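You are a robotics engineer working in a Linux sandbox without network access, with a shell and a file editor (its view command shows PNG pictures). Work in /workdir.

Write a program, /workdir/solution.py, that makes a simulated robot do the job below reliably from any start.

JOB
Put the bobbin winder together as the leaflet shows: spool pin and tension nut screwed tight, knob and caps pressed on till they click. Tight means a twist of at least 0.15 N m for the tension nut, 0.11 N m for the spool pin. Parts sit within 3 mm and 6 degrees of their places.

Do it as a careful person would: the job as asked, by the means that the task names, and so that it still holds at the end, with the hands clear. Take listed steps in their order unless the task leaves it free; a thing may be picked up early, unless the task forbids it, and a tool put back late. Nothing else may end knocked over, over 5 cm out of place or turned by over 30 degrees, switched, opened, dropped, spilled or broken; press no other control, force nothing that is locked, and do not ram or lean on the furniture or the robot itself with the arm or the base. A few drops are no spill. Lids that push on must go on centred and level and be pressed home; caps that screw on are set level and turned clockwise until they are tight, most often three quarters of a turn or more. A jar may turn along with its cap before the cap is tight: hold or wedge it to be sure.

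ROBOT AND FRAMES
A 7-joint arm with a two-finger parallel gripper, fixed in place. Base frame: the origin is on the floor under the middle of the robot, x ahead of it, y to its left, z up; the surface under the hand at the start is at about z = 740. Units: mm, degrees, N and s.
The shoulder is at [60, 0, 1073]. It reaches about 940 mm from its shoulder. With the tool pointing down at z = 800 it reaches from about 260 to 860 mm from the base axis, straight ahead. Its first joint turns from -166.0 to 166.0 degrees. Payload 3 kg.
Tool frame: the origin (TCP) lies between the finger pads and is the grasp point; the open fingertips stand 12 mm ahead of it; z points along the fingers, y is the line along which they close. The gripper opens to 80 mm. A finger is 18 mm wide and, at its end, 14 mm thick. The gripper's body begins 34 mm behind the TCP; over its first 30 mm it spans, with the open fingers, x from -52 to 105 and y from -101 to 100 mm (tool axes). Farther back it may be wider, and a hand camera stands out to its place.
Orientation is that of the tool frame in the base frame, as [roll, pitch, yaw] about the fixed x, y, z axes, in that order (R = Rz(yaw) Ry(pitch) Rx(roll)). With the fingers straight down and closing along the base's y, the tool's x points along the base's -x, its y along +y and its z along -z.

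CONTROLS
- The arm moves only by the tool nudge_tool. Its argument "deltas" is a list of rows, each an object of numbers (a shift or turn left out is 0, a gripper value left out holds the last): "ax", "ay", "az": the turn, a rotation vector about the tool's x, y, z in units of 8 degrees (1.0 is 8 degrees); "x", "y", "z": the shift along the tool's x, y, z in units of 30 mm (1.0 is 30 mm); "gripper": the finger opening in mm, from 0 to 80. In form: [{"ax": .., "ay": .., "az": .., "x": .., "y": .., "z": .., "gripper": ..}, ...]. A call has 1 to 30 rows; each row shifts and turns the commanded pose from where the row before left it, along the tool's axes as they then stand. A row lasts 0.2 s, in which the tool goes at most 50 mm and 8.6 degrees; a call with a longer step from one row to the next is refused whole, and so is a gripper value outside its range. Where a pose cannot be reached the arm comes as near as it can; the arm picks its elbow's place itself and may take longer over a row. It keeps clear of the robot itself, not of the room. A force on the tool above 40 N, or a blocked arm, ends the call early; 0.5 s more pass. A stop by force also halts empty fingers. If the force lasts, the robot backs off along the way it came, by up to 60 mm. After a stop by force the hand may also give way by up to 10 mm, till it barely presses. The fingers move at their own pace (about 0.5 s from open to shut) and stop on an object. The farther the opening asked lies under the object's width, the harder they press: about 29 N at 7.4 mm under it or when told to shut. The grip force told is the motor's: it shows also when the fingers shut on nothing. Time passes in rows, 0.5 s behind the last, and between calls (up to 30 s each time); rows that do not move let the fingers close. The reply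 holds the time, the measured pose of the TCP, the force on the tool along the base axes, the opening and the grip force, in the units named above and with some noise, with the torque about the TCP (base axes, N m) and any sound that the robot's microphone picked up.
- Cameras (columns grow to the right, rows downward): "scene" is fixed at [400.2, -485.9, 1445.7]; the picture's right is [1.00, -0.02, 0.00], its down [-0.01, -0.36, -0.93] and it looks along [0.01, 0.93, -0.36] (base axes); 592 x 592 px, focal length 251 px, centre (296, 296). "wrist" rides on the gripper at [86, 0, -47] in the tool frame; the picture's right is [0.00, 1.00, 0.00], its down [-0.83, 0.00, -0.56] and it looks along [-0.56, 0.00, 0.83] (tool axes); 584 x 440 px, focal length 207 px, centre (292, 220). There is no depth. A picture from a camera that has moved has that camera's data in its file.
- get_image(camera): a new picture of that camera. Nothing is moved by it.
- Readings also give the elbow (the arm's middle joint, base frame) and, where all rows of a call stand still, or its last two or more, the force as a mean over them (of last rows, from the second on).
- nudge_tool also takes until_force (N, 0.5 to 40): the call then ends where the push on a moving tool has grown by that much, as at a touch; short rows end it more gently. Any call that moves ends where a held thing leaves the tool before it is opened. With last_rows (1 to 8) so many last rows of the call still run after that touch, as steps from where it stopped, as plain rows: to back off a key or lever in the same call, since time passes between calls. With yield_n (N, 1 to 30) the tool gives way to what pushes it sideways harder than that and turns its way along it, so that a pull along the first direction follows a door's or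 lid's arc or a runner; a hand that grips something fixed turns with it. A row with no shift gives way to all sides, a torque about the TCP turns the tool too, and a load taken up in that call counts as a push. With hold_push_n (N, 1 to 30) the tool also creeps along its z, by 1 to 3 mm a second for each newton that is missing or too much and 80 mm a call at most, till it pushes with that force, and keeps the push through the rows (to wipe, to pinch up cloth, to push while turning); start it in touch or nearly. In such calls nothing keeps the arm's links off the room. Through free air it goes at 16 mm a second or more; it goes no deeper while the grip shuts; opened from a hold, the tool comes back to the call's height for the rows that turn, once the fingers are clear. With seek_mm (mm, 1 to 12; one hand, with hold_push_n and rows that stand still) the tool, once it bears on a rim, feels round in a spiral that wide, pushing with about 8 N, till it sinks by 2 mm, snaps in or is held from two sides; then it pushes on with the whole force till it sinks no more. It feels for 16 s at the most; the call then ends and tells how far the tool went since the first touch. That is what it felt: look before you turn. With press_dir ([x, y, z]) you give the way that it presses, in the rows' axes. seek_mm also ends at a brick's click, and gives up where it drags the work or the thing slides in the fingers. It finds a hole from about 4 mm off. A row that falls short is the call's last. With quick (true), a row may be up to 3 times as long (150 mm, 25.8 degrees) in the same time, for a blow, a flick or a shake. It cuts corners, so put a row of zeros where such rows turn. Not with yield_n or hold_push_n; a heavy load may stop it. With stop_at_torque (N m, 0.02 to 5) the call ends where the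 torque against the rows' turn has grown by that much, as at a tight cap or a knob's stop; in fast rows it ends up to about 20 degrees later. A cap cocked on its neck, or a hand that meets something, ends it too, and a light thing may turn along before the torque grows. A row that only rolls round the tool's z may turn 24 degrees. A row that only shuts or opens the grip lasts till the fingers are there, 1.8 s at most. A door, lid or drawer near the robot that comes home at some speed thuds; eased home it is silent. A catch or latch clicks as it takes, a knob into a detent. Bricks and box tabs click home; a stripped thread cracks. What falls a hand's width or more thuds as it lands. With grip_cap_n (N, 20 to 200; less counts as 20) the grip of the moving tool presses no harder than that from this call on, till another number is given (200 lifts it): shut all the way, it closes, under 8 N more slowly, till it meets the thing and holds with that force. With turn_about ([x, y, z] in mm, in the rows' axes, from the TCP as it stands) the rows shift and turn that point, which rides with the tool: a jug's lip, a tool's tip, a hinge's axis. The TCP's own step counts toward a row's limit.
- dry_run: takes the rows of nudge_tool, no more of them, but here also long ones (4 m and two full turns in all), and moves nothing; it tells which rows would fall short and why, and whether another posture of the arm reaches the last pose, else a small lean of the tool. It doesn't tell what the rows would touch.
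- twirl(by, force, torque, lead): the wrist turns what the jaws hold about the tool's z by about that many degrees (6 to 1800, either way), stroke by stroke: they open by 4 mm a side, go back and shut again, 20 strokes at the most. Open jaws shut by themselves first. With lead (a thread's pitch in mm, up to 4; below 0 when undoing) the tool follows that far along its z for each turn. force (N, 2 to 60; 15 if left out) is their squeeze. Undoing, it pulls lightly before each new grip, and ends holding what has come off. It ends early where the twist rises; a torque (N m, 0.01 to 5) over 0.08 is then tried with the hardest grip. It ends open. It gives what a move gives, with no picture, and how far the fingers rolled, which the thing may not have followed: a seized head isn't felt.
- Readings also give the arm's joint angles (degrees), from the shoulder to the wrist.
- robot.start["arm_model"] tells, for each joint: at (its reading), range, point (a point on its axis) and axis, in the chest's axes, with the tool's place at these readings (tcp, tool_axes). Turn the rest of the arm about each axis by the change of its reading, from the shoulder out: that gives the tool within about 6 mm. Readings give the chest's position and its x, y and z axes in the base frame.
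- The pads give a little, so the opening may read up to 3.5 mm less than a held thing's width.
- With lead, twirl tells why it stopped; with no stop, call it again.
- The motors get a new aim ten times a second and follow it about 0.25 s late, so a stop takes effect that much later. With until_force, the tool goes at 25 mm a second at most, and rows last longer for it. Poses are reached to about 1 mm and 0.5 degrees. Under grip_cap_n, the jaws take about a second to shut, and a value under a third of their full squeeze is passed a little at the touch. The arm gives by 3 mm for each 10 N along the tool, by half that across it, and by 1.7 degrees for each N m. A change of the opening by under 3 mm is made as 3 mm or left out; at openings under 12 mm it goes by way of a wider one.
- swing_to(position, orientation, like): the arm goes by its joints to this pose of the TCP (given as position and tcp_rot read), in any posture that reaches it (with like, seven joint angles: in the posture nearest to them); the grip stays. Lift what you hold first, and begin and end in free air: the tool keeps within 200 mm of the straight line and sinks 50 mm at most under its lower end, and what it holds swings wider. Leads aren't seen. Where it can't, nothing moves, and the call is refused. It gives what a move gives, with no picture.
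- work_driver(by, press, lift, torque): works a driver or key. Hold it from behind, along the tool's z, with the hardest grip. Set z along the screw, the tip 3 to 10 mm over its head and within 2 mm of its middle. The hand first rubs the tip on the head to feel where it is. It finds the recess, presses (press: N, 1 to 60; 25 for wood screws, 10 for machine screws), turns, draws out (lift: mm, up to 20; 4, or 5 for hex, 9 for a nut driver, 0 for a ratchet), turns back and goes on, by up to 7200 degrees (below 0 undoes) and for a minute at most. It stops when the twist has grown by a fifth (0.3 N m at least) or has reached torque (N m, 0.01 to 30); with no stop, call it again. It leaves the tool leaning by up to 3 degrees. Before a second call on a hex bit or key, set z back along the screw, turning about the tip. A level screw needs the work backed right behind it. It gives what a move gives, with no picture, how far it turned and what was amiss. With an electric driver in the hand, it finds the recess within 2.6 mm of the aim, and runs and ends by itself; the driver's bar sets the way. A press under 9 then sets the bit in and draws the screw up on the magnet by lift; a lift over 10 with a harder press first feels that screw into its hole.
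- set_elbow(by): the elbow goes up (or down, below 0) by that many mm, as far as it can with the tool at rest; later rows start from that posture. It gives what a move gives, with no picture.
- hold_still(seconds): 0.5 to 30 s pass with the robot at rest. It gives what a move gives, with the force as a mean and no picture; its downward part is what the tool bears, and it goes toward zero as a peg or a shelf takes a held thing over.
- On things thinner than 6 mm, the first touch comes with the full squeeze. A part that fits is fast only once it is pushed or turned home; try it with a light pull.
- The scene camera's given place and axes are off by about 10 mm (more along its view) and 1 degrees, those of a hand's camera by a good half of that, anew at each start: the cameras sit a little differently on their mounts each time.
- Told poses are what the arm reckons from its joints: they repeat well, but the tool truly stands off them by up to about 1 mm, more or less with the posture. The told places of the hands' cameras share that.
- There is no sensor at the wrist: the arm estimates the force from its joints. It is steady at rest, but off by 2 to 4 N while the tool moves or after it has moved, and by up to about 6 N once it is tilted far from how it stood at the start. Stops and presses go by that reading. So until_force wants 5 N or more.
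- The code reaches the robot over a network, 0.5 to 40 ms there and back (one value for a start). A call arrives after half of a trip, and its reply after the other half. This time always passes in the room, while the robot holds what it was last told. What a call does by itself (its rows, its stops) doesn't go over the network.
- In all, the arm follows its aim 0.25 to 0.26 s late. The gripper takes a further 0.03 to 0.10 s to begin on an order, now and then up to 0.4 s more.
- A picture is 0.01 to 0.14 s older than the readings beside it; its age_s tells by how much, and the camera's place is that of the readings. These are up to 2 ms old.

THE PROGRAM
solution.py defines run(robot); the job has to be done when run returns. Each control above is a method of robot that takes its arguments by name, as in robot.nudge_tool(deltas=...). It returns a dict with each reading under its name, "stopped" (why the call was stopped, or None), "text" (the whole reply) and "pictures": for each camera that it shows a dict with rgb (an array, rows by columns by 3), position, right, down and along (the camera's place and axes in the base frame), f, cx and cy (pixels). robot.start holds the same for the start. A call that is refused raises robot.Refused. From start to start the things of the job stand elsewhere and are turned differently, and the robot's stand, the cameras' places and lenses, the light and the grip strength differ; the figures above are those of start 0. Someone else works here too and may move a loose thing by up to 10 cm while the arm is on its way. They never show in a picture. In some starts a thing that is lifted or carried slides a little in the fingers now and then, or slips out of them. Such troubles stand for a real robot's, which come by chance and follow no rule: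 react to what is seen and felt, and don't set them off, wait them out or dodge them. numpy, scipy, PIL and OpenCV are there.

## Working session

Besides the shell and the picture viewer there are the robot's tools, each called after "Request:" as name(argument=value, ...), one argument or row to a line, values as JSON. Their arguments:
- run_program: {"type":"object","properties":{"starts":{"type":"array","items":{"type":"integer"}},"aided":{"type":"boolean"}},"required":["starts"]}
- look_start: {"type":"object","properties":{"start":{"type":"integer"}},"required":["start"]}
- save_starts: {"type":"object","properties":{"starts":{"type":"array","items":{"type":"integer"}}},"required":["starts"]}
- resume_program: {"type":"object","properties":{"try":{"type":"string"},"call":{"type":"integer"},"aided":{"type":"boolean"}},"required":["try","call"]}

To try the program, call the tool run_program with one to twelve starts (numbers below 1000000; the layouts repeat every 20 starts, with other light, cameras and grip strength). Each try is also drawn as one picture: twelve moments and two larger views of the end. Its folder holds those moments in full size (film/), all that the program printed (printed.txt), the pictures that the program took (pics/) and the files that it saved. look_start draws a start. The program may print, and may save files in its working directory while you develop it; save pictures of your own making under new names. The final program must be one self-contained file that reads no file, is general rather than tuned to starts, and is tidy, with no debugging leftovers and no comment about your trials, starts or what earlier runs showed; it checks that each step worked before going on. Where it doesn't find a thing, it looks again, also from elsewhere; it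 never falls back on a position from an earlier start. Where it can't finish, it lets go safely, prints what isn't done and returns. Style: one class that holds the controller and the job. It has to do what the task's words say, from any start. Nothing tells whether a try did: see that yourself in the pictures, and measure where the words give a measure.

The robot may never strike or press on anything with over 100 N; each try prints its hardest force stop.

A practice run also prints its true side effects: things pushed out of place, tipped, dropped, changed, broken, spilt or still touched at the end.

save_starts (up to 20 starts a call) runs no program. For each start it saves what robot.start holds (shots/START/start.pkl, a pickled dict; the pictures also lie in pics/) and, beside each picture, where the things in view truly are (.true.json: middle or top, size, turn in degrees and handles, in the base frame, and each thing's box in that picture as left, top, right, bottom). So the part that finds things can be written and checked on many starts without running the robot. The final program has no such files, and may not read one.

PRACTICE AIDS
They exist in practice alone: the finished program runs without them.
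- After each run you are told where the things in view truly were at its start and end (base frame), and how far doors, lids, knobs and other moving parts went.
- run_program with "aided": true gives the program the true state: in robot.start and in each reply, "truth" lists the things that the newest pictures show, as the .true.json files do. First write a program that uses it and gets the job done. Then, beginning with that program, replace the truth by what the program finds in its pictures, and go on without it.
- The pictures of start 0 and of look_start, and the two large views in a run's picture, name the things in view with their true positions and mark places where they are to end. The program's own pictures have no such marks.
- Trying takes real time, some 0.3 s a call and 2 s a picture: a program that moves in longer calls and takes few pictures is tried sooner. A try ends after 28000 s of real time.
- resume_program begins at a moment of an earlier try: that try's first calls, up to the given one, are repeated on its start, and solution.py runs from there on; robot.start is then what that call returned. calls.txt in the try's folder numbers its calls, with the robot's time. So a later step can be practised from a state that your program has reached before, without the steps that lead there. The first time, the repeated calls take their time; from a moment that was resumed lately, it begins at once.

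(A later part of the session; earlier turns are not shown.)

```bash
cd /workdir; cat src/c_calib.py src/d_fit.py src/f_room.py
```

```text
# ---------------------------------------------------------------------------- cameras


def make_view(picture, frame, tool=None, width=80.0):
    """A picture with its camera's place in a frame. tool is the TCP's pose if the camera rides on the hand."""
    axes = frame.axes.T @ spun(spin_of(np.array([picture[k] for k in ("right", "down", "along")]).T))
    return SimpleNamespace(rgb=np.asarray(picture["rgb"], np.float32), f=picture["f"],
                           centre=vec(picture["cx"], picture["cy"]) - 0.5, tool=tool, width=width,
                           eye=within(frame, picture["position"]), axes=axes, told_axes=axes)


def apply_mount(view, mount):
    """Places a wrist camera by its mount: its offset from the TCP and its turn, both in its told axes."""
    view.eye = view.tool.origin + view.told_axes @ mount[:3]
    view.axes = view.told_axes @ spun(mount[3:])


def blot(mask, view, points):
    """Clears a mask where a view shows the hull of the points."""
    pixels = project(view, points)
    if abs(pixels).max() < 5000:
        cv2.fillConvexPoly(mask, cv2.convexHull(np.round(pixels).astype(np.int32)), 0)


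def clear_of_hand(view, margin):
    """Mask of the pixels that the hand does not cover."""
    mask = np.ones(view.rgb.shape[:2], np.uint8)
    for box in hand_boxes(view.width)[:FINGER_BOXES + 1]:
        blot(mask, view, place(view.tool, box[CORNERS, range(3)]))
    return cv2.erode(mask, np.ones((2 * margin + 1,) * 2), borderValue=0)


def match_plate(view, cell=5.0):
    """The best match of a teal plate on wood in a view in the robot's frame: a score (0 to 1) and the kit frame."""
    spots = grid(np.arange(-400, 950, cell), np.arange(-950, 950, cell), [BOARD_Z + PLATE - 4])[:, :, 0]
    log = np.log(cv2.GaussianBlur(view.rgb, (0, 0), 1) + 8)
    log -= np.median((log - log[..., 1:2]).reshape(-1, 3), 0)
    red, green, blue = np.moveaxis(sample(log, project(view, spots)), -1, 0)
    teal, wood = ramp(green - red, 0.3, 0.5), ramp(red - blue, 0.05, 0.2)
    window = grid(*[np.arange(-36, 37) * cell] * 2)
    best = (-1.0, None)
    for yaw in np.arange(0, 180, 3.0):
        outside = (abs(window @ turn(UP, yaw)[:2, :2]) - PLATE_HALF).max(-1)
        plate, ring = np.float32(outside < -2), np.float32((outside > 4) & (outside < 32))
        score = cv2.filter2D(teal, -1, plate / plate.sum()) * cv2.filter2D(wood, -1, ring / ring.sum())
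        at = np.unravel_index(score.argmax(), score.shape)
        if score[at] > best[0]:
            away = 0 if turn(UP, yaw)[:, 1] @ spots[at] > 0 else 180
            best = (score[at], pose((*spots[at][:2], BOARD_Z), turn(UP, yaw + away)))
    return best


def peak_offset(before, at, after):
    """Where the parabola through three neighbouring values peaks."""
    return np.clip(0.5 * (before - after) / np.minimum(before - 2 * at + after, -1e-9), -1, 1)


def track_leaflet(views, leaflet, reach, half=12):
    """Follows corners of the leaflet's print through the views. Rows: track, view, column, row, weight."""
    sheet = grid(np.arange(LEAFLET_SIZE[1]), np.arange(LEAFLET_SIZE[0]) - LEAFLET_SIZE[0] / 2)

    def on_sheet(along_up):
        return leaflet.origin + along_up[..., ::-1] @ leaflet.axes[:, :2].T

    flats, masks, scales = [], [], []
    for view in views:
        pixels = project(view, on_sheet(sheet))
        du, dv = np.gradient(pixels, axis=(0, 1))
        area = abs(du[..., 0] * dv[..., 1] - du[..., 1] * dv[..., 0])
        scale = area / np.sqrt((du ** 2 + dv ** 2).sum(-1) + 1e-9)
        flat = cv2.GaussianBlur(sample(np.log(view.rgb.mean(-1) + 10), pixels, cv2.INTER_CUBIC), (0, 0), 1.2)
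        seen = sample(clear_of_hand(view, 4 + reach), pixels, cv2.INTER_NEAREST) & (scale > 0.35)
        flats.append(flat - cv2.GaussianBlur(flat, (0, 0), 5))
        masks.append(cv2.erode(seen, np.ones((2 * half + 1,) * 2), borderValue=0))
        scales.append(np.minimum(scale, 1.0))
    flats = [np.pad(flat, reach) for flat in flats]
    rows, track = [], 0
    sharpest = np.argmax([mask * scale for mask, scale in zip(masks, scales)], 0)
    for i, (flat, mask) in enumerate(zip(flats, masks)):
        corners = cv2.goodFeaturesToTrack(flat[reach:-reach, reach:-reach], 80, 0.1, 14,
                                          mask=mask & (sharpest == i), blockSize=9)
        for x, y in [] if corners is None else corners[:, 0].astype(int):
            patch = flat[y + reach - half:y + reach + half + 1, x + reach - half:x + reach + half + 1]
            track += 1
            for j in [j for j, other in enumerate(masks) if other[y, x]]:
                window = flats[j][y - half:y + half + 2 * reach + 1, x - half:x + half + 2 * reach + 1]
                match = cv2.matchTemplate(window, patch, cv2.TM_CCOEFF_NORMED)
                r, c = np.unravel_index(match.argmax(), match.shape)
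                if match[r, c] > 0.85 and 0 < r < 2 * reach and 0 < c < 2 * reach:
                    shift = vec(r + peak_offset(*match[r - 1:r + 2, c]), c + peak_offset(*match[r, c - 1:c + 2]))
                    pixel = project(views[j], on_sheet(sheet[y, x] + shift - reach))
                    rows.append((track, j, *pixel, scales[j][y, x]))
    return np.array(rows).reshape(-1, 5)


def calibrate_mount(views, mount):
    """The wrist camera's mount that makes all views agree on the leaflet, and how well they then do."""
    tcps, cameras = np.array([view.tool.origin for view in views]), np.array([view.told_axes for view in views])
    guess = np.r_[mount, 0, 0, 0]

    def plane(x):
        return compose(LEAFLET, pose(UP * x[8], spun((x[6], x[7], 0))))

    def disagreement(x, rows):
        (track, i), weight, leaflet = rows[:, :2].T.astype(int), rows[:, 4], plane(x)
        eyes = within(leaflet, tcps + cameras @ x[:3])[i]
        rays = np.c_[(rows[:, 2:4] - views[0].centre) / views[0].f, np.ones(len(rows))]
        rays = np.einsum("nij,nj->ni", cameras[i], rays @ spun(x[3:6]).T) @ leaflet.axes
        hits = eyes[:, :2] - rays[:, :2] * eyes[:, 2:] / rays[:, 2:]
        means = np.transpose([np.bincount(track, h * weight ** 2) for h in hits.T])[track]
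        errors = (hits - means / np.bincount(track, weight ** 2)[track, None]) * weight[:, None]
        return np.r_[errors.ravel(), (x - guess) * 0.02]

    x = guess
    for reach, scale in ((16, 1.0), (5, 0.4), (3, 0.3)):
        rows = track_leaflet(views, plane(x), reach)
        if len(rows) < 100:
            return mount, np.inf
        fit = least_squares(disagreement, x, loss="cauchy", f_scale=scale, args=(rows,))
        x = fit.x
        for view in views:
            apply_mount(view, x[:6])
    return x[:6], np.median(abs(fit.fun))


# ---------------------------------------------------------------------------- fitting outlines to pictures


def lathe_outline(solid, eye, spacing):
    """Rims, creases and flanks of a solid of revolution seen from eye: points and directions along them."""
    profile, edge = solid.profile, np.diff(solid.profile, axis=0)
    length = np.hypot(*edge.T)
    normal = edge[:, ::-1] * (1, -1) / length[:, None]
    distance, bearing = np.hypot(*eye[:2]) + 1e-6, np.arctan2(eye[1], eye[0])
    rows = []
    for i in range(1, len(edge)):
        r, h = profile[i]
        angles = np.linspace(-np.pi, np.pi, max(int(2 * np.pi * r / spacing), 8), endpoint=False)
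        below, above = [n[0] * (distance * np.cos(angles) - r) + n[1] * (eye[2] - h) > 0 for n in normal[i - 1:i + 1]]
        convex = edge[i - 1, 0] * edge[i, 1] > edge[i - 1, 1] * edge[i, 0]
        sharp = normal[i - 1] @ normal[i] < 0.6
        rows += [(r, h, a, 0, 1, 0) for a in angles[(below != above) & convex | below & above & sharp]]
    for start, along, size, n in zip(profile, edge, length, normal):
        cosine = (start[0] - n[1] * (eye[2] - start[1]) / n[0]) / distance if n[0] > 1e-3 else 2
        count = max(int(size / spacing), 1) if abs(cosine) < 1 else 0
        rows += [(*(start + along * (j + 0.5) / count), side * np.arccos(cosine), along[0], 0, along[1])
                 for j in range(count) for side in (-1, 1)]
    r, h, angles, outward, around, upward = np.array(rows).T
    radial = np.c_[np.cos(angles + bearing), np.sin(angles + bearing), 0 * r]
    points = radial * r[:, None] + UP * h[:, None]
    tangents = radial * outward[:, None] + np.cross(UP, radial) * around[:, None] + UP * upward[:, None]
    return points, tangents


def inside(solid, points, margin=0.0):
    """Whether points lie within a solid of revolution, its bore included."""
    rising = np.flatnonzero(np.diff(solid.profile[:, 1]) > 0)
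    r, h = solid.profile[np.c_[rising, rising + 1].ravel()].T
    return np.hypot(points[..., 0], points[..., 1]) < np.interp(points[..., 2], h, r, left=-9, right=-9) + margin


def unhidden(points, tangents, eye, solids):
    """The points of an outline that none of the solids hides from eye."""
    sights = points[:, None] + unit(eye - points)[:, None] * np.geomspace(0.6, 90, 32)[:, None]
    seen = ~np.any([inside(solid, sights - solid.at, -0.15).any(1) for solid in solids], 0)
    return points[seen], tangents[seen]


def outline_of(solids, hiding=(), plate=False):
    """A function that gives what is seen of upright solids, and of the plate if asked, from behind the hiding ones."""
    def outline(eye, spacing):
        pieces = [plate_outline(eye, spacing)] if plate else []
        for solid in solids:
            points, tangents = lathe_outline(solid, eye - solid.at, spacing)
            pieces.append((points + solid.at, tangents))
        return unhidden(*map(np.concatenate, zip(*pieces)), eye, (*solids, *hiding))
    return outline


def plate_outline(eye, spacing):
    """The plate's rounded top edge wherever its side faces away from eye."""
    half = PLATE_HALF - PLATE_CORNER
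    cores, outs = [], []
    for quarter in range(4):
        spin = turn(UP, 90 * quarter)
        reach, span = half[quarter % 2], half[1 - quarter % 2]
        cores += [spin @ (reach, y, 0) for y in np.arange(-span, span, 3 * spacing)]
        outs += [spin[:, 0]] * (len(cores) - len(outs))
        outs += [spin @ turn(UP, a)[:, 0] for a in np.arange(0, 90, 12 * spacing)]
        cores += [spin @ (reach, span, 0)] * (len(outs) - len(cores))
    outs = np.array(outs)
    cores = np.array(cores) + outs * (PLATE_CORNER - PLATE_FILLET) + UP * (PLATE - PLATE_FILLET)
    along = np.cross(UP, outs)
    far = ((eye - cores) * outs).sum(1) < 0
    rim = cores + PLATE_FILLET * unit(np.cross(along, eye - cores))
    return rim[far], along[far]


def seen_outline(outline, at, view, spacing):
    """The part of an outline that a view shows: points, pixels, and the normals in space and in the picture."""
    points, tangents = outline(within(at, view.eye), spacing)
    points = place(at, points)
    normals = unit(np.cross(points - view.eye, tangents @ at.axes.T))
    pixels = project(view, points)
    seen = sample(view.clear, pixels, cv2.INTER_NEAREST) > 0
    return points[seen], pixels[seen], normals[seen], unit(normals[seen] @ view.axes[:, :2])


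def nearest_edges(view, pixels, normals, reach):
    """How far along each normal the picture has an edge, and how distinct it is (0 to 1)."""
    offsets = np.arange(-reach - 0.75, reach + 0.76, 0.25)
    line = pixels[:, None] + normals[:, None] * offsets[:, None]
    along = normals[:, None, ::-1] * (1, -1)
    colours = sum(sample(view.rgb, line + k * along, cv2.INTER_CUBIC) for k in (-1, 0, 1)) / 3
    contrast = np.linalg.norm(colours[:, 4:] - colours[:, :-4], axis=-1)
    before, at, after = contrast[:, :-2], contrast[:, 1:-1], contrast[:, 2:]
    offsets = offsets[3:-3]
    peaks = np.where((at >= before) & (at > after), at, 0)
    best = np.arange(len(pixels)), (np.sqrt(peaks) * np.exp(-(offsets / reach) ** 2)).argmax(1)
    distinct = ramp(peaks[best] * np.maximum(100 / (colours.mean((1, 2)) + 20), 1), 5, 22)
    return offsets[best[1]] + 0.25 * peak_offset(before[best], at[best], after[best]), distinct


def fit_outline(outline, guess, views, pivot, slack, reaches, spacing=1.0, frame=np.eye(3)):
    """Moves a pose till its outline lies on the pictures' edges. Returns it and the share that does so.

    slack holds the expected shifts (mm) and turns (degrees) of the guess, about the pivot, along the axes of frame."""
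    both = np.kron(np.eye(2), frame)
    stiffness = both @ np.diag(4 / np.square(slack)) @ both.T
    state, at, support = np.zeros(6), guess, 0.0
    for reach in reaches:
        rows = [np.empty((0, 8))]
        for view in views:
            points, pixels, normals, flat = seen_outline(outline, at, view, spacing)
            scale = view.f / ((points - view.eye) @ view.axes[:, 2]) / np.linalg.norm(normals @ view.axes[:, :2], axis=1)
            slopes = np.c_[normals, np.radians(np.cross(points - place(at, pivot), normals))] * scale[:, None]
            rows.append(np.c_[(slopes, *nearest_edges(view, pixels, flat, reach))])
        slopes, offsets, distinct = np.split(np.concatenate(rows), [6, 7], 1)
        offsets, distinct, change = offsets.ravel(), distinct.ravel(), np.zeros(6)
        for width in (reach, reach / 2, reach / 3, reach / 3):
            weighted = slopes.T * distinct / (1 + ((offsets - slopes @ change) / width) ** 2) ** 2
            change = np.linalg.solve(weighted @ slopes + stiffness, weighted @ offsets - stiffness @ state)
        state += change
        axes = spun(state[3:]) @ guess.axes
        at = pose(place(guess, pivot) + state[:3] - axes @ pivot, axes)
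        support = (distinct * (abs(offsets - slopes @ change) < 0.6)).sum() / max(len(offsets), 30)
    return at, support


def fit_plate(solids, guess, views, enough=0.5, reach=7):
    """The plate's pose near a guess, with the solids on it, and its support. Turned guesses follow, and others
    shifted by up to reach, until one fits well enough."""
    outline, best = outline_of(solids, plate=True), (guess, 0.0)
    shifts = sorted(grid(*[np.arange(-reach, reach + 1, 7)] * 2, [0]).reshape(-1, 3), key=np.linalg.norm)
    for shift, spin in product(shifts, (0, 3, -3)):
        at, _ = fit_outline(outline, compose(guess, pose(shift, turn(UP, spin))), views, UP * PLATE,
                            (8, 8, 0.5, 0.001, 0.001, 5), (10, 6, 6, 4, 3), 2.5)
        fit = fit_outline(outline, at, views, UP * PLATE, (3, 3, 1, 0.001, 0.001, 2), (3, 2, 1.5, 1.25, 1.25), 1.2)
        best = max(best, fit, key=lambda fit: fit[1])
        if best[1] > enough:
            break
    return best


# ---------------------------------------------------------------------------- room for the hand

ROOM_ENOUGH = 25.0


def box_gaps(points, boxes):
    """How far each point (columns) lies outside each box (rows), along the axis where that is most."""
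    low, high, points = boxes[:, 0, :, None], boxes[:, 1, :, None], np.ascontiguousarray(points.T)
    return np.maximum(low - points, points - high).max(1)


def box_edges(box, spacing):
    lines = [np.linspace(low, high, int((high - low) / spacing) + 2) for low, high in np.transpose(box)]
    edges = [grid(*[line if k == along else line[[0, -1]] for k, line in enumerate(lines)]) for along in range(3)]
    return np.concatenate([edge.reshape(-1, 3) for edge in edges])


def skin(solid, spacing=3.0):
    """Points over the surface of a solid of revolution and what is fixed to it."""
    rings = np.concatenate([np.linspace(a, b, int(np.linalg.norm(b - a) / (2 * spacing)) + 1, endpoint=False)
                            for a, b in zip(solid.profile, solid.profile[1:])])
    points = [(r * np.cos(a), r * np.sin(a), h) for r, h in rings
              for a in np.linspace(0, 2 * np.pi, int(2 * np.pi * r / spacing) + 1, endpoint=False)]
    return np.concatenate([points + solid.at] + [skin(extra, spacing) for extra in solid.extras])


SKINS = {name: skin(part) for name, part in PARTS.items()}
POST_SKINS = np.concatenate([skin(post) for post in POSTS])
FIXED_EDGES = np.concatenate([box_edges(box, 4) for box in FLAT_THINGS[1:]]
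                             + [place(LEAFLET, box_edges(box, 8)) for box in SLOPING_THINGS]
                             + [skin(peg) for peg in PEGS])
FIXED_EDGES = FIXED_EDGES[((FIXED_EDGES > (-520, -240, -1)) & (FIXED_EDGES < (520, 360, 400))).all(1)]


def hand_room(tool, boxes, things):
    """Free room (mm) at a tool pose: of the fingers from what is fixed, of the fingers from the points
    of things, and of the other boxes from both."""
    corners = place(tool, boxes[:, CORNERS, range(3)].reshape(-1, 3))
    fixed = np.minimum(box_gaps(corners, FLAT_THINGS).min(0), box_gaps(within(LEAFLET, corners), SLOPING_THINGS).min(0))
    bounds = np.array([[boxes[:, 0].min(0), boxes[:, 1].max(0)]])
    rooms = []
    for points in (FIXED_EDGES, things):
        points = within(tool, points)
        rooms.append(box_gaps(points[box_gaps(points, bounds)[0] < ROOM_ENOUGH], boxes).min(1, initial=ROOM_ENOUGH))
    fixed, loose = np.minimum(fixed.reshape(-1, 8).min(1), rooms[0]), rooms[1]
    return vec(fixed[:FINGER_BOXES].min(), loose[:FINGER_BOXES].min(), np.minimum(fixed, loose)[FINGER_BOXES:].min())
```

```bash
cd /workdir; cat src/g_find.py src/h_plan.py
```

```text
# ---------------------------------------------------------------------------- finding parts

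SEARCH_AREA = (np.arange(-354, 370, 2.0), np.arange(-176, 200, 2.0))
LOOK_ALIKES = ("spool cap", "spool pin", "bobbin", "tension disc")
LEAST_LIKENESS = 0.2


def thing(name, at, score=1.0):
    """A part in a certain pose, and how well the pictures show it there."""
    return SimpleNamespace(name=name, at=at, score=score)


def points_of(seen):
    return place(seen.at, SKINS[seen.name])


def middle_of(seen):
    return place(seen.at, UP * PARTS[seen.name].height / 2)


def wood_colour(views):
    """The board's colour as this camera shows it in this light (logarithms of red, green, blue)."""
    points = grid(np.r_[-235:-125:6, 125:235:6], np.r_[-95:30:6], [0]).reshape(-1, 3)
    seen = [sample(view.rgb, pixels)[sample(view.clear, pixels, cv2.INTER_NEAREST) > 0]
            for view in views for pixels in [project(view, points)]]
    return np.median(np.log(np.concatenate(seen) + 4), 0)


def over_mat(view):
    """Mask of the pixels that have the board or the mat behind them, and not the pale table or the leaflet."""
    rows, columns = view.rgb.shape[:2]
    pixels = grid(np.arange(rows), np.arange(columns))[..., ::-1]
    rays = np.dstack([(pixels - view.centre) / view.f, np.ones((rows, columns))]) @ view.axes.T
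    hits = view.eye + rays * (TABLE - view.eye[2]) / np.minimum(rays[..., 2:], -1e-3)
    return ((hits[..., :2] > MAT[0]) & (hits[..., :2] < MAT[1])).all(-1)


def describe(view, wood):
    """Adds to a view how well each pixel shows each colour, and the direction of its edges as a doubled angle."""
    smooth = cv2.GaussianBlur(view.rgb, (0, 0), 0.7)
    red, green, blue = np.moveaxis(np.log(smooth + 4) - wood, -1, 0).astype(np.float32)
    warm, yellow, light = red - green, green - blue, (red + green + blue) / 3
    grey = ramp(warm, -0.32, -0.23) * ramp(warm, 0.1, 0.02) * ramp(yellow, -0.06, -0.14)
    white = grey * ramp(light, -0.6, -0.1)
    black = ramp(warm, -0.34, -0.26) * ramp(warm, 0.2, 0.1) * ramp(yellow, -0.1, -0.18) * ramp(light, -0.3, -0.6)
    brass = ramp(warm, 0.5, 0.35) * ramp(yellow, 0.2, 0.45)
    orange = ramp(warm, 0.3, 0.5) * ramp(yellow, 0.2, 0.4)
    near_orange = cv2.dilate(cv2.blur(orange, (5, 5)), np.ones((101, 101)))
    telling = np.where(over_mat(view), 1, 0.12).astype(np.float32)
    view.colours = {"grey": grey * telling, "white": white * telling, "black": black, "brass": brass,
                    "brass or black": np.maximum(brass, black), "red": ramp(warm, 0.2, 0.45) * ramp(yellow, 0.35, 0.15),
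                    "orange with white": np.maximum(orange, 0.7 * white * near_orange * telling)}
    log = np.log(smooth + 20)
    dx, dy = cv2.Sobel(log, -1, 1, 0, scale=1 / 8), cv2.Sobel(log, -1, 0, 1, scale=1 / 8)
    doubled = np.dstack([(dx * dx - dy * dy).sum(-1), (2 * dx * dy).sum(-1)])
    view.edges = doubled / ((dx * dx + dy * dy).sum(-1, keepdims=True) + 0.07 ** 2)
    view.open = view.clear.astype(np.float32)


def hide_known(view, known):
    """Closes a view to the search where it shows known things. The wheel's face stays open: parts may lie on it."""
    for seen in known:
        if seen.name == WHEEL.name:
            pixels = seen_outline(outline_of([WHEEL.part, CRANK_PIN]), seen.at, view, 1.5)[1]
            for pixel in np.round(pixels).astype(int).tolist():
                cv2.circle(view.open, pixel, 3, 0, -1)
        else:
            blot(view.open, view, points_of(seen))


def ground(points):
    """Height of the table, board, plate, rail or wheel under points."""
    height, x, y = np.full(points.shape[:-1], TABLE), points[..., 0], points[..., 1]
    for low, high in (BOARD_BOX, PLATE_BOX, RAIL_BOX):
        height[(x > low[0]) & (x < high[0]) & (y > low[1]) & (y < high[1])] = high[2]
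    height[np.hypot(x - AXLE.at[0], y - AXLE.at[1]) < WHEEL.part.radius] = WHEEL_FACE
    return height


@cache
def appearance(name, count=48):
    """A part's outline about its middle for every 4 degrees between its axis and the line of sight:
    points, directions, lengths; and points that fill it."""
    part = PARTS[name]
    middle, points, tangents, lengths = UP * part.height / 2, [], [], []
    for angle in np.arange(2, 180, 4):
        sight = turn((0, 1, 0), angle) @ UP
        outline, along = outline_of([part])(middle + sight * 180, 0.8)
        length = np.cumsum(np.linalg.norm(np.cross(unit(along), sight), axis=1))
        chosen = np.searchsorted(length, (np.arange(count) + 0.5) / count * length[-1])
        points.append(outline[chosen] - middle)
        tangents.append(along[chosen])
        lengths.append(length[-1])
    cloud = np.random.default_rng(0).uniform(-1, 1, (4000, 3)) * (part.radius, part.radius, part.height / 2)
    filling = cloud[inside(part, cloud + middle, -1)][:count // 2]
    return np.float32(points), np.float32(tangents), np.array(lengths) / np.median(lengths), np.float32(filling)


def likeness(name, middles, axes, views, reach=290):
    """How well the views show a part at each of many middles and axes (about 0 to 1)."""
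    points, tangents, lengths, filling = appearance(name)
    edge, colour, weight = np.zeros((3, len(middles)))
    for view in views:
        distance = np.linalg.norm(view.eye - middles, axis=1)
        i = np.flatnonzero((distance < reach) & (sample(view.clear, project(view, middles), cv2.INTER_NEAREST) > 0))
        if len(i) == 0:
            continue
        sight = (view.eye - middles[i]) / distance[i, None]
        slant = np.clip(np.degrees(np.arccos(np.clip((sight * axes[i]).sum(1), -1, 1))) // 4, 0, 44).astype(int)
        across = unit(np.cross(axes[i], sight + 1e-6))
        frames = np.float32(np.stack([np.cross(across, axes[i]), across, axes[i]], 1) @ view.axes)
        origins = np.float32((middles[i] - view.eye) @ view.axes)[:, None]
        at, along, within_part = points[slant] @ frames + origins, tangents[slant] @ frames, filling @ frames + origins
        rays = at[..., :2] / at[..., 2:]
        pixels = rays * np.float32(view.f) + np.float32(view.centre)
        dx, dy = np.moveaxis(along[..., :2] - rays * along[..., 2:], -1, 0)
        cosine, sine = np.moveaxis(sample(view.edges, pixels), -1, 0)
        aligned = (cosine * (dy * dy - dx * dx) - sine * 2 * dx * dy) / (dx * dx + dy * dy + 1e-9)
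        shown = sample(view.open, pixels, cv2.INTER_NEAREST)
        filled = within_part[..., :2] / within_part[..., 2:] * np.float32(view.f) + np.float32(view.centre)
        share = (shown.mean(1) + 0.1) * (150 / distance[i]) ** 2
        edge[i] += (((aligned - 0.25) * shown).mean(1) / (shown.mean(1) + 0.1) * lengths[slant] + 0.25) * share
        colour[i] += (sample(view.colours[PARTS[name].colour], filled) * sample(view.open, filled)).mean(1) * share
        weight[i] += share
    x, _, ahead = within(LEAFLET, middles).T
    possible = (ahead > 5) | (abs(x) > LEAFLET_SIZE[0] / 2)
    return possible * np.maximum(edge, 0) * np.sqrt(colour / (weight + 0.05)) / (weight + 0.05)


def resting_axes(part):
    """Directions that a part's axis may have: standing, leaning on an edge, or fallen over."""
    spread = 48 if part.height > 60 else 20
    rings = [(tilt, 1 if tilt % 180 == 0 else spread) for tilt in part.rests] + [(17, 6), (33, 10)]
    return np.array([turn(UP, 360 * k / count) @ turn((0, 1, 0), tilt) @ UP for tilt, count in rings for k in range(count)])


def lowered(part, spots, axis):
    """Middles of a part with that axis, lowered onto the ground at spots."""
    rims = part.profile[part.profile[:, 0] > 2]
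    rims = rims[cv2.convexHull(np.float32(rims), returnPoints=False).ravel()]
    angles = np.radians(np.arange(0, 360, 45))
    frame = turn(UP, heading(axis)) @ turn((0, 1, 0), angle_between(UP, axis))
    hull = np.array([(r * np.cos(a), r * np.sin(a), h - part.height / 2) for r, h in rims for a in angles]) @ frame.T
    return np.c_[spots[:, :2], (ground(spots[:, None] * (1, 1, 0) + hull) - hull[:, 2]).max(1)]


def likely_spots(name, views, count):
    """The spots of the search area where the views best agree on a part's colour and on edges."""
    part, spots = PARTS[name], grid(*SEARCH_AREA, [0.0]).reshape(-1, 3)
    spots = spots[(spots[:, 1] < LEAFLET.origin[1]) | (abs(spots[:, 0]) > LEAFLET_SIZE[0] / 2)]
    points = spots + UP * (ground(spots) + min(part.radius, part.height * 0.7))[:, None]
    total, weight = np.zeros((2, len(spots)))
    for view in views:
        pixels, blur = project(view, points), 0.5 * part.radius
        busy = cv2.GaussianBlur(np.linalg.norm(view.edges, axis=-1) * view.open, (0, 0), blur + 4)
        coloured = cv2.GaussianBlur(view.colours[part.colour] * view.open, (0, 0), blur)
        share = sample(view.clear, pixels, cv2.INTER_NEAREST) * (150 / np.linalg.norm(points - view.eye, axis=1)) ** 4
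        total += sample(np.sqrt(coloured * np.minimum(busy, 0.15)), pixels) * share
        weight += share
    return spots[np.argsort(-total / (weight + 0.01))[:count]]


def polish(name, middle, axis, views):
    """Climbs from a rough middle and axis to the best likeness nearby; returns the part as it is then seen."""
    dice, part = np.random.default_rng(0), PARTS[name]
    for spread in (2.0, 1.4, 1.0, 0.6):
        middles = middle + dice.normal(0, spread, (200, 3)) * (1, 1, 0.6)
        axes = unit(axis + dice.normal(0, spread / max(part.height / 2, part.radius), (200, 3)))
        middles[0], axes[0] = middle, axis
        scores = likeness(name, middles, axes, views)
        middle, axis = middles[scores.argmax()], axes[scores.argmax()]
    return thing(name, pose(middle - axis * part.height / 2, upright_to(axis)), scores.max())


def search_part(name, views, spots, count=1):
    """The count best sightings of a part at or about the spots, each in another place."""
    part, sightings = PARTS[name], []
    axes = resting_axes(part)
    middles = np.array([lowered(part, spots, axis) for axis in axes])
    scores = np.array([likeness(name, row, np.tile(axis, (len(spots), 1)), views) for row, axis in zip(middles, axes)])
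    for _ in range(count):
        near = np.linalg.norm(spots - spots[scores.max(0).argmax()], axis=1) < max(part.radius + 4, part.height / 2)
        guesses = [(middles[i, (scores[i] * near).argmax()], axes[i]) for i in np.argsort(-(scores * near).max(1))[:5]]
        sightings.append(max((polish(name, *guess, views) for guess in guesses), key=lambda seen: seen.score))
        scores[:, near] = 0
    return sightings


def clash(a, b):
    """Whether two sightings take up the same space."""
    return any(inside(PARTS[one.name], within(one.at, points_of(other)), 1.0).mean() > 0.1
               for one, other in ((a, b), (b, a)))


def is_among(seen, others):
    return any(other.name == seen.name and np.linalg.norm(middle_of(other) - middle_of(seen)) < 12 for other in others)


def find_parts(names, views, before, mistakes):
    """Those of the named parts that the views show. The look-alikes are each sought in several places, and the
    best set of sightings that do not clash is taken. What was seen before is favoured, known mistakes are left out."""
    choices = [[]]
    for name, part in [(name, part) for name, part in PARTS.items() if name in names]:
        for seen, view in product(choices[0], views):
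            if name not in LOOK_ALIKES or seen.name not in LOOK_ALIKES:
                blot(view.open, view, points_of(seen))
        spots = likely_spots(name, views, 1500 if part.colour in ("grey", "white") else 500)
        count = (6 if name in LOOK_ALIKES else 1) + sum(seen.name == name for seen in mistakes)
        sightings = [thing(name, seen.at, seen.score * (1.2 if is_among(seen, before) else 1))
                     for seen in search_part(name, views, spots, count) if not is_among(seen, mistakes)]
        for _ in range(names.count(name)):
            choices += [choice + [seen] for choice in choices for seen in sightings
                        if not any(clash(seen, other) for other in choice)]
            choices = sorted(choices, key=lambda choice: sum(LEAST_LIKENESS - seen.score for seen in choice))[:20]
    return choices[0]


def shrunk(view, wood):
    """A near view at the coarser scale that searching needs."""
    small = SimpleNamespace(eye=view.eye, axes=view.axes, f=view.f / 2, centre=(view.centre - 0.5) / 2,
                            rgb=cv2.resize(view.rgb, None, fx=0.5, fy=0.5, interpolation=cv2.INTER_AREA))
    small.clear = cv2.resize(view.clear, small.rgb.shape[1::-1], interpolation=cv2.INTER_NEAREST)
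    describe(small, wood)
    return small


def refit(seen, views, slack=(2, 2, 2, 8, 8, 8)):
    """A sighting after its outline has been fitted to near views."""
    part = PARTS[seen.name]
    reaches = (7, 4, 3, 2, 1.5, 1.25)
    return thing(seen.name, *fit_outline(outline_of([part]), seen.at, views, UP * part.height / 2, slack, reaches))


def tipped(seen, axes):
    """A sighting with other axes, turned about its middle."""
    return thing(seen.name, pose(middle_of(seen) - axes[:, 2] * PARTS[seen.name].height / 2, axes), seen.score)


def bore_shown(seen, views):
    """How much of the rim of a part's bore (0 to 1) the views show that face its bottom; None if none does."""
    spokes = np.array([turn(UP, angle)[:, 0] for angle in range(0, 360, 12)])
    rim = spokes * PARTS[seen.name].bore, np.cross(UP, spokes)
    facing = [view for view in views if unit(within(seen.at, view.eye))[2] < -0.35]
    if facing:
        return fit_outline(lambda *_: rim, seen.at, facing, vec(0, 0, 0), (0.7,) * 3 + (0.01,) * 3, (2.5, 1.5, 1.25))[1]


def by_its_bore(seen, views):
    """A sighting, turned over if a blind bore is at its other end; None if it lacks a bore that goes through."""
    over = tipped(seen, seen.at.axes @ DOWN)
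    below, above = (0.21 if shown is None else shown for shown in (bore_shown(seen, views), bore_shown(over, views)))
    if PARTS[seen.name].reversible:
        return seen if min(below, above) > 0.2 else None
    return over if above > below else seen


def measure_part(seen, views, others, wood):
    """A part's exact pose from near views of the place where it was last seen, or None if it is not there."""
    part, coarse = PARTS[seen.name], [shrunk(view, wood) for view in views]
    for view in coarse:
        hide_known(view, others)

    def merit(fit):
        look = likeness(fit.name, middle_of(fit)[None], fit.at.axes[None, :, 2], coarse)[0]
        return fit.score * ramp(look, 0.1, 0.25)

    spots = middle_of(seen) + grid(*[np.arange(-20, 21, 2.0)] * 2, [0]).reshape(-1, 3)
    guesses = [seen, *search_part(seen.name, coarse, spots)]
    best = max((refit(guess, views) for guess in guesses), key=merit)
    for spread in np.degrees(vec(3, 1) / max(part.height / 2, part.radius)):
        leans = [turn(turn(UP, way)[:, 0], spread) for way in range(0, 360, 60)]
        best = max(best, *[refit(tipped(best, best.at.axes @ lean), views) for lean in leans], key=merit)
    resting = []
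    for guess, rest in product((best, *guesses), part.rests):
        at = laid_on_ground(part, middle_of(guess), heading(guess.at.axes[:, 2]), rest)
        resting.append(refit(thing(seen.name, at), views, (3, 3, 0.3, 0.01, 0.01, 8)))
    resting = max(resting, key=merit)
    if merit(best) > 0.2:
        enough = 0.55 if abs(tilt_of(best.at) - tilt_of(resting.at)) < 6 else 0.92
        best = resting if merit(resting) > enough * merit(best) else best
        return by_its_bore(best, views) if part.bore else best


def find_crank(wheel, handle, views, spins):
    """The wheel's pose, turned about its axis by about one of the spins so that its handle fits the views."""
    outline, slack = outline_of([shape(*handle.profile, at=CRANK_PIN.at)]), (0.7, 0.3, 0.3, 0.01, 0.01, 8)
    guesses = [pose(wheel.origin, wheel.axes @ turn(UP, spin)) for spin in spins]
    fits = [fit_outline(outline, at, views, vec(0, 0, 0), slack, (6, 4, 2, 1.25), 0.6, at.axes) for at in guesses]
    return max(fits, key=lambda fit: fit[1])


# ---------------------------------------------------------------------------- ways to hold a part


def crowding(room):
    """The cost of little room (as hand_room tells it); infinite where the hand would strike."""
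    return np.exp(-room / (1, 3, 8)) @ (0.3, 1, 2.5) if (room > (-1, 0.8, 2)).all() else np.inf


def withdrawn(tool, by):
    """A tool pose moved upward, as steeply as it can go without the pads closing in on what is between them."""
    return pose(tool.origin + by * unit(UP - tool.axes[:, 1] * tool.axes[2, 1]), tool.axes)


def way_in_cost(tool, width, things):
    """The cost of a tool pose and of the way down to it."""
    boxes = hand_boxes(width)
    cost = crowding(hand_room(tool, boxes, things))
    for by in (12, 30) if cost < np.inf else ():
        cost = max(cost, crowding(hand_room(withdrawn(tool, by), boxes, things)))
    return cost + ((180 - tilt_of(tool)) / 70) ** 4


def laid(part, middle, way, tilt):
    """The pose of a part with its top tilted toward a heading. Its x axis is the one that dips."""
    axes = turn(UP, way) @ turn((0, 1, 0), tilt)
    return pose(middle - axes[:, 2] * part.height / 2, axes)


def laid_on_ground(part, spot, way, tilt):
    return laid(part, lowered(part, spot[None], laid(part, spot, way, tilt).axes[:, 2])[0], way, tilt)


def rest_of(seen):
    """The nearest tilt at which a part lies still, other than upside down."""
    return min(PARTS[seen.name].rests, key=lambda rest: abs(rest - min(tilt_of(seen.at), 120)))


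def readings(seen):
    """The poses that a sighting stands for, as far as the part's symmetry leaves a choice."""
    part, tilt, way = PARTS[seen.name], tilt_of(seen.at), heading(seen.at.axes[:, 2])
    if part.extras:
        return [seen.at]
    if part.reversible:
        leanings = [(way, tilt)] * bool(tilt < 125) + [(way + 180, 180 - tilt)] * bool(tilt > 55)
    else:
        leanings = [(way, tilt)] if tilt < 175 else [(way, tilt) for way in range(0, 360, 45)]
    return [laid(part, middle_of(seen), *leaning) for leaning in leanings]


def swung(at, about, degrees):
    """A pose turned about the vertical through a point."""
    return compose(pose(about, turn(UP, degrees)), pose(at.origin - about, at.axes))


def clear_of_ground(tool, span):
    """A tool pose, raised as far as the fingertips need on their way to a part that wide."""
    corners = place(tool, grid((-9, 9), np.linspace(-1, 1, 5) * (20 + span / 2), (-6, FINGERTIP)).reshape(-1, 3))
    return raised(tool, max((ground(corners) + 1.3 - corners[:, 2]).max(), 0))


def is_long(part):
    return part.height > 3 * part.girth


# A hold is (cost, tool pose, the part's pose once it is gripped, the part's width across the open pads).


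def holds_from_above(part, at):
    return [(0.0, compose(at, pose(UP * part.grip, hand_axes(yaw))), at, part.girth) for yaw in range(0, 360, 10)]


def holds_across(part, at, slants, cost=0.3, swing=0):
    """Holds with the hand at these angles to a part's axis, coming from the side opposite to its x axis.
    With a swing the pads close askew, and turn the part along with them if it is long."""
    (low, high), holds, span = part.band, [], part.girth
    band, points = place(at, UP * np.linspace(low, high, 40)[:, None]), place(at, skin(part, 2.0)) if swing else None
    for slant, back, height in product(slants, (0, 1), np.linspace(low, high, 5)):
        axes = turn(UP, swing) @ at.axes @ (hand_axes(180, -slant) if back else hand_axes(0, slant))
        tool = pose(place(at, UP * height) - 3 * axes[:, 2], axes)
        if swing:
            x, y, z = within(tool, points).T
            between = y[(abs(x) < 9) & (z < FINGERTIP)]
            span, tool = np.ptp(between), compose(tool, pose((0, (between.max() + between.min()) / 2, 0)))
        tool = clear_of_ground(tool, span)
        x, _, z = within(tool, band).T
        length = ((abs(x) < 8.7) & (z > -5.7) & (z < FINGERTIP - 0.3)).mean() * (high - low)
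        if length > 4 and span < 60:
            gripped = swung(at, tool.origin, swing) if swing and is_long(part) else at
            holds.append((cost + 3 * np.exp(-length / 6) + 0.005 * height, tool, gripped, span))
    return holds


def holds_standing(part, at):
    """Holds along a standing part's axis, and leaning ones for where those have no room."""
    sides = [compose(at, pose((0, 0, 0), turn(UP, way))) for way in range(0, 360, 15) if not part.extras]
    return holds_from_above(part, at) + [hold for side in sides for hold in holds_across(part, side, (12, 30), 1.5)]


def holds_for_post(part, at):
    """Holds in which a part can be turned upright: a fallen one by a hand that leans one way, then the other."""
    tilt = tilt_of(at)
    if tilt < 25:
        return holds_standing(part, at)
    return holds_from_above(part, at) * bool(tilt < 55) + holds_across(part, at, np.arange(max(tilt - 54, 10), 77, 4))


def holds_for_moving(part, at):
    """Any holds that lift a part: also by its two ends, and askew ones, in which the pads turn a long part."""
    tilt = tilt_of(at)
    if tilt < 25:
        return holds_standing(part, at)
    if tilt > 150:
        return holds_across(part, at, (132, 136, 140))
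    holds = holds_across(part, at, tilt - np.arange(-40, 51, 10))
    for swing in (15, -15, 30, -30, 45, -45) + (60, -60, 75, -75, 90) * (not is_long(part)):
        holds += holds_across(part, at, tilt - np.arange(-30, 31, 15), 0.8 + abs(np.sin(np.radians(2 * swing))), swing)
    return holds


def slides_free(name, start, goal, things):
    """Whether a part gets from one pose to another without running into things or into a step of the ground."""
    points, hits = np.r_[things, FIXED_EDGES], []
    points = points[np.linalg.norm(points - start.origin, axis=1) < 150]
    for share in np.linspace(0, 1, 16):
        at = toward(start, goal, share)
        own = place(at, SKINS[name])
        hits.append((inside(PARTS[name], within(at, points), 0.5).sum(), (ground(own) - own[:, 2]).max() - 1.5))
    return (np.array(hits) <= np.maximum(hits[0], 0)).all()


def openness(spots, things):
    """How far each spot lies, seen from above, from things and from the edges of the ground."""
    points = np.r_[things, FIXED_EDGES[abs(FIXED_EDGES[:, 2]) < 30]][:, :2]
    return np.array([np.linalg.norm(points - spot[:2], axis=1).min() for spot in spots])


def open_spots(things, count):
    """The spots of the board that lie farthest from everything."""
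    spots = grid(np.arange(-220, 221, 20.0), np.arange(-80, 121, 20.0), [0.0]).reshape(-1, 3)
    room, chosen = openness(spots, things) * (ground(spots) == 0), []
    for _ in range(count):
        chosen.append(spots[room.argmax()])
        room[np.linalg.norm(spots - chosen[-1], axis=1) < 35] = 0
    return np.array(chosen)


def slides(seen, things):
    """(cost, shift) of the straight slides that take a part out into the open, the best first."""
    middle, options = middle_of(seen), []
    for way, length in product(range(0, 360, 15), (25, 45, 70, 100)):
        shift = turn(UP, way)[:, 0] * length
        level, later = ground(middle + np.outer((0, 1), shift))
        if slides_free(seen.name, seen.at, shifted(seen.at, shift), things):
            room = min(openness([middle + shift], things)[0], 50)
            options.append((abs(level - later) / 15 + length / 100 - room / 12, shift))
    return sorted(options, key=lambda option: option[0])


def fingertips_on(seen):
    """(cost, tool pose) with the lowest edge of the shut fingertips on top of a part, at or near its middle."""
    points, middle = points_of(seen), middle_of(seen)
    top = np.r_[middle[:2], points[np.linalg.norm((points - middle)[:, :2], axis=1) < 11, 2].max()]
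    return [(off / 10, compose(pose(top - turn(UP, yaw)[:, 0] * off * np.sign(lean or 1), hand_axes(yaw, lean)),
                               pose((-9 * np.sign(lean), 0, -FINGERTIP))))
            for yaw, lean, off in product(range(0, 360, 15), (0, 20, -20, 40, -40), (0, 6))]
```

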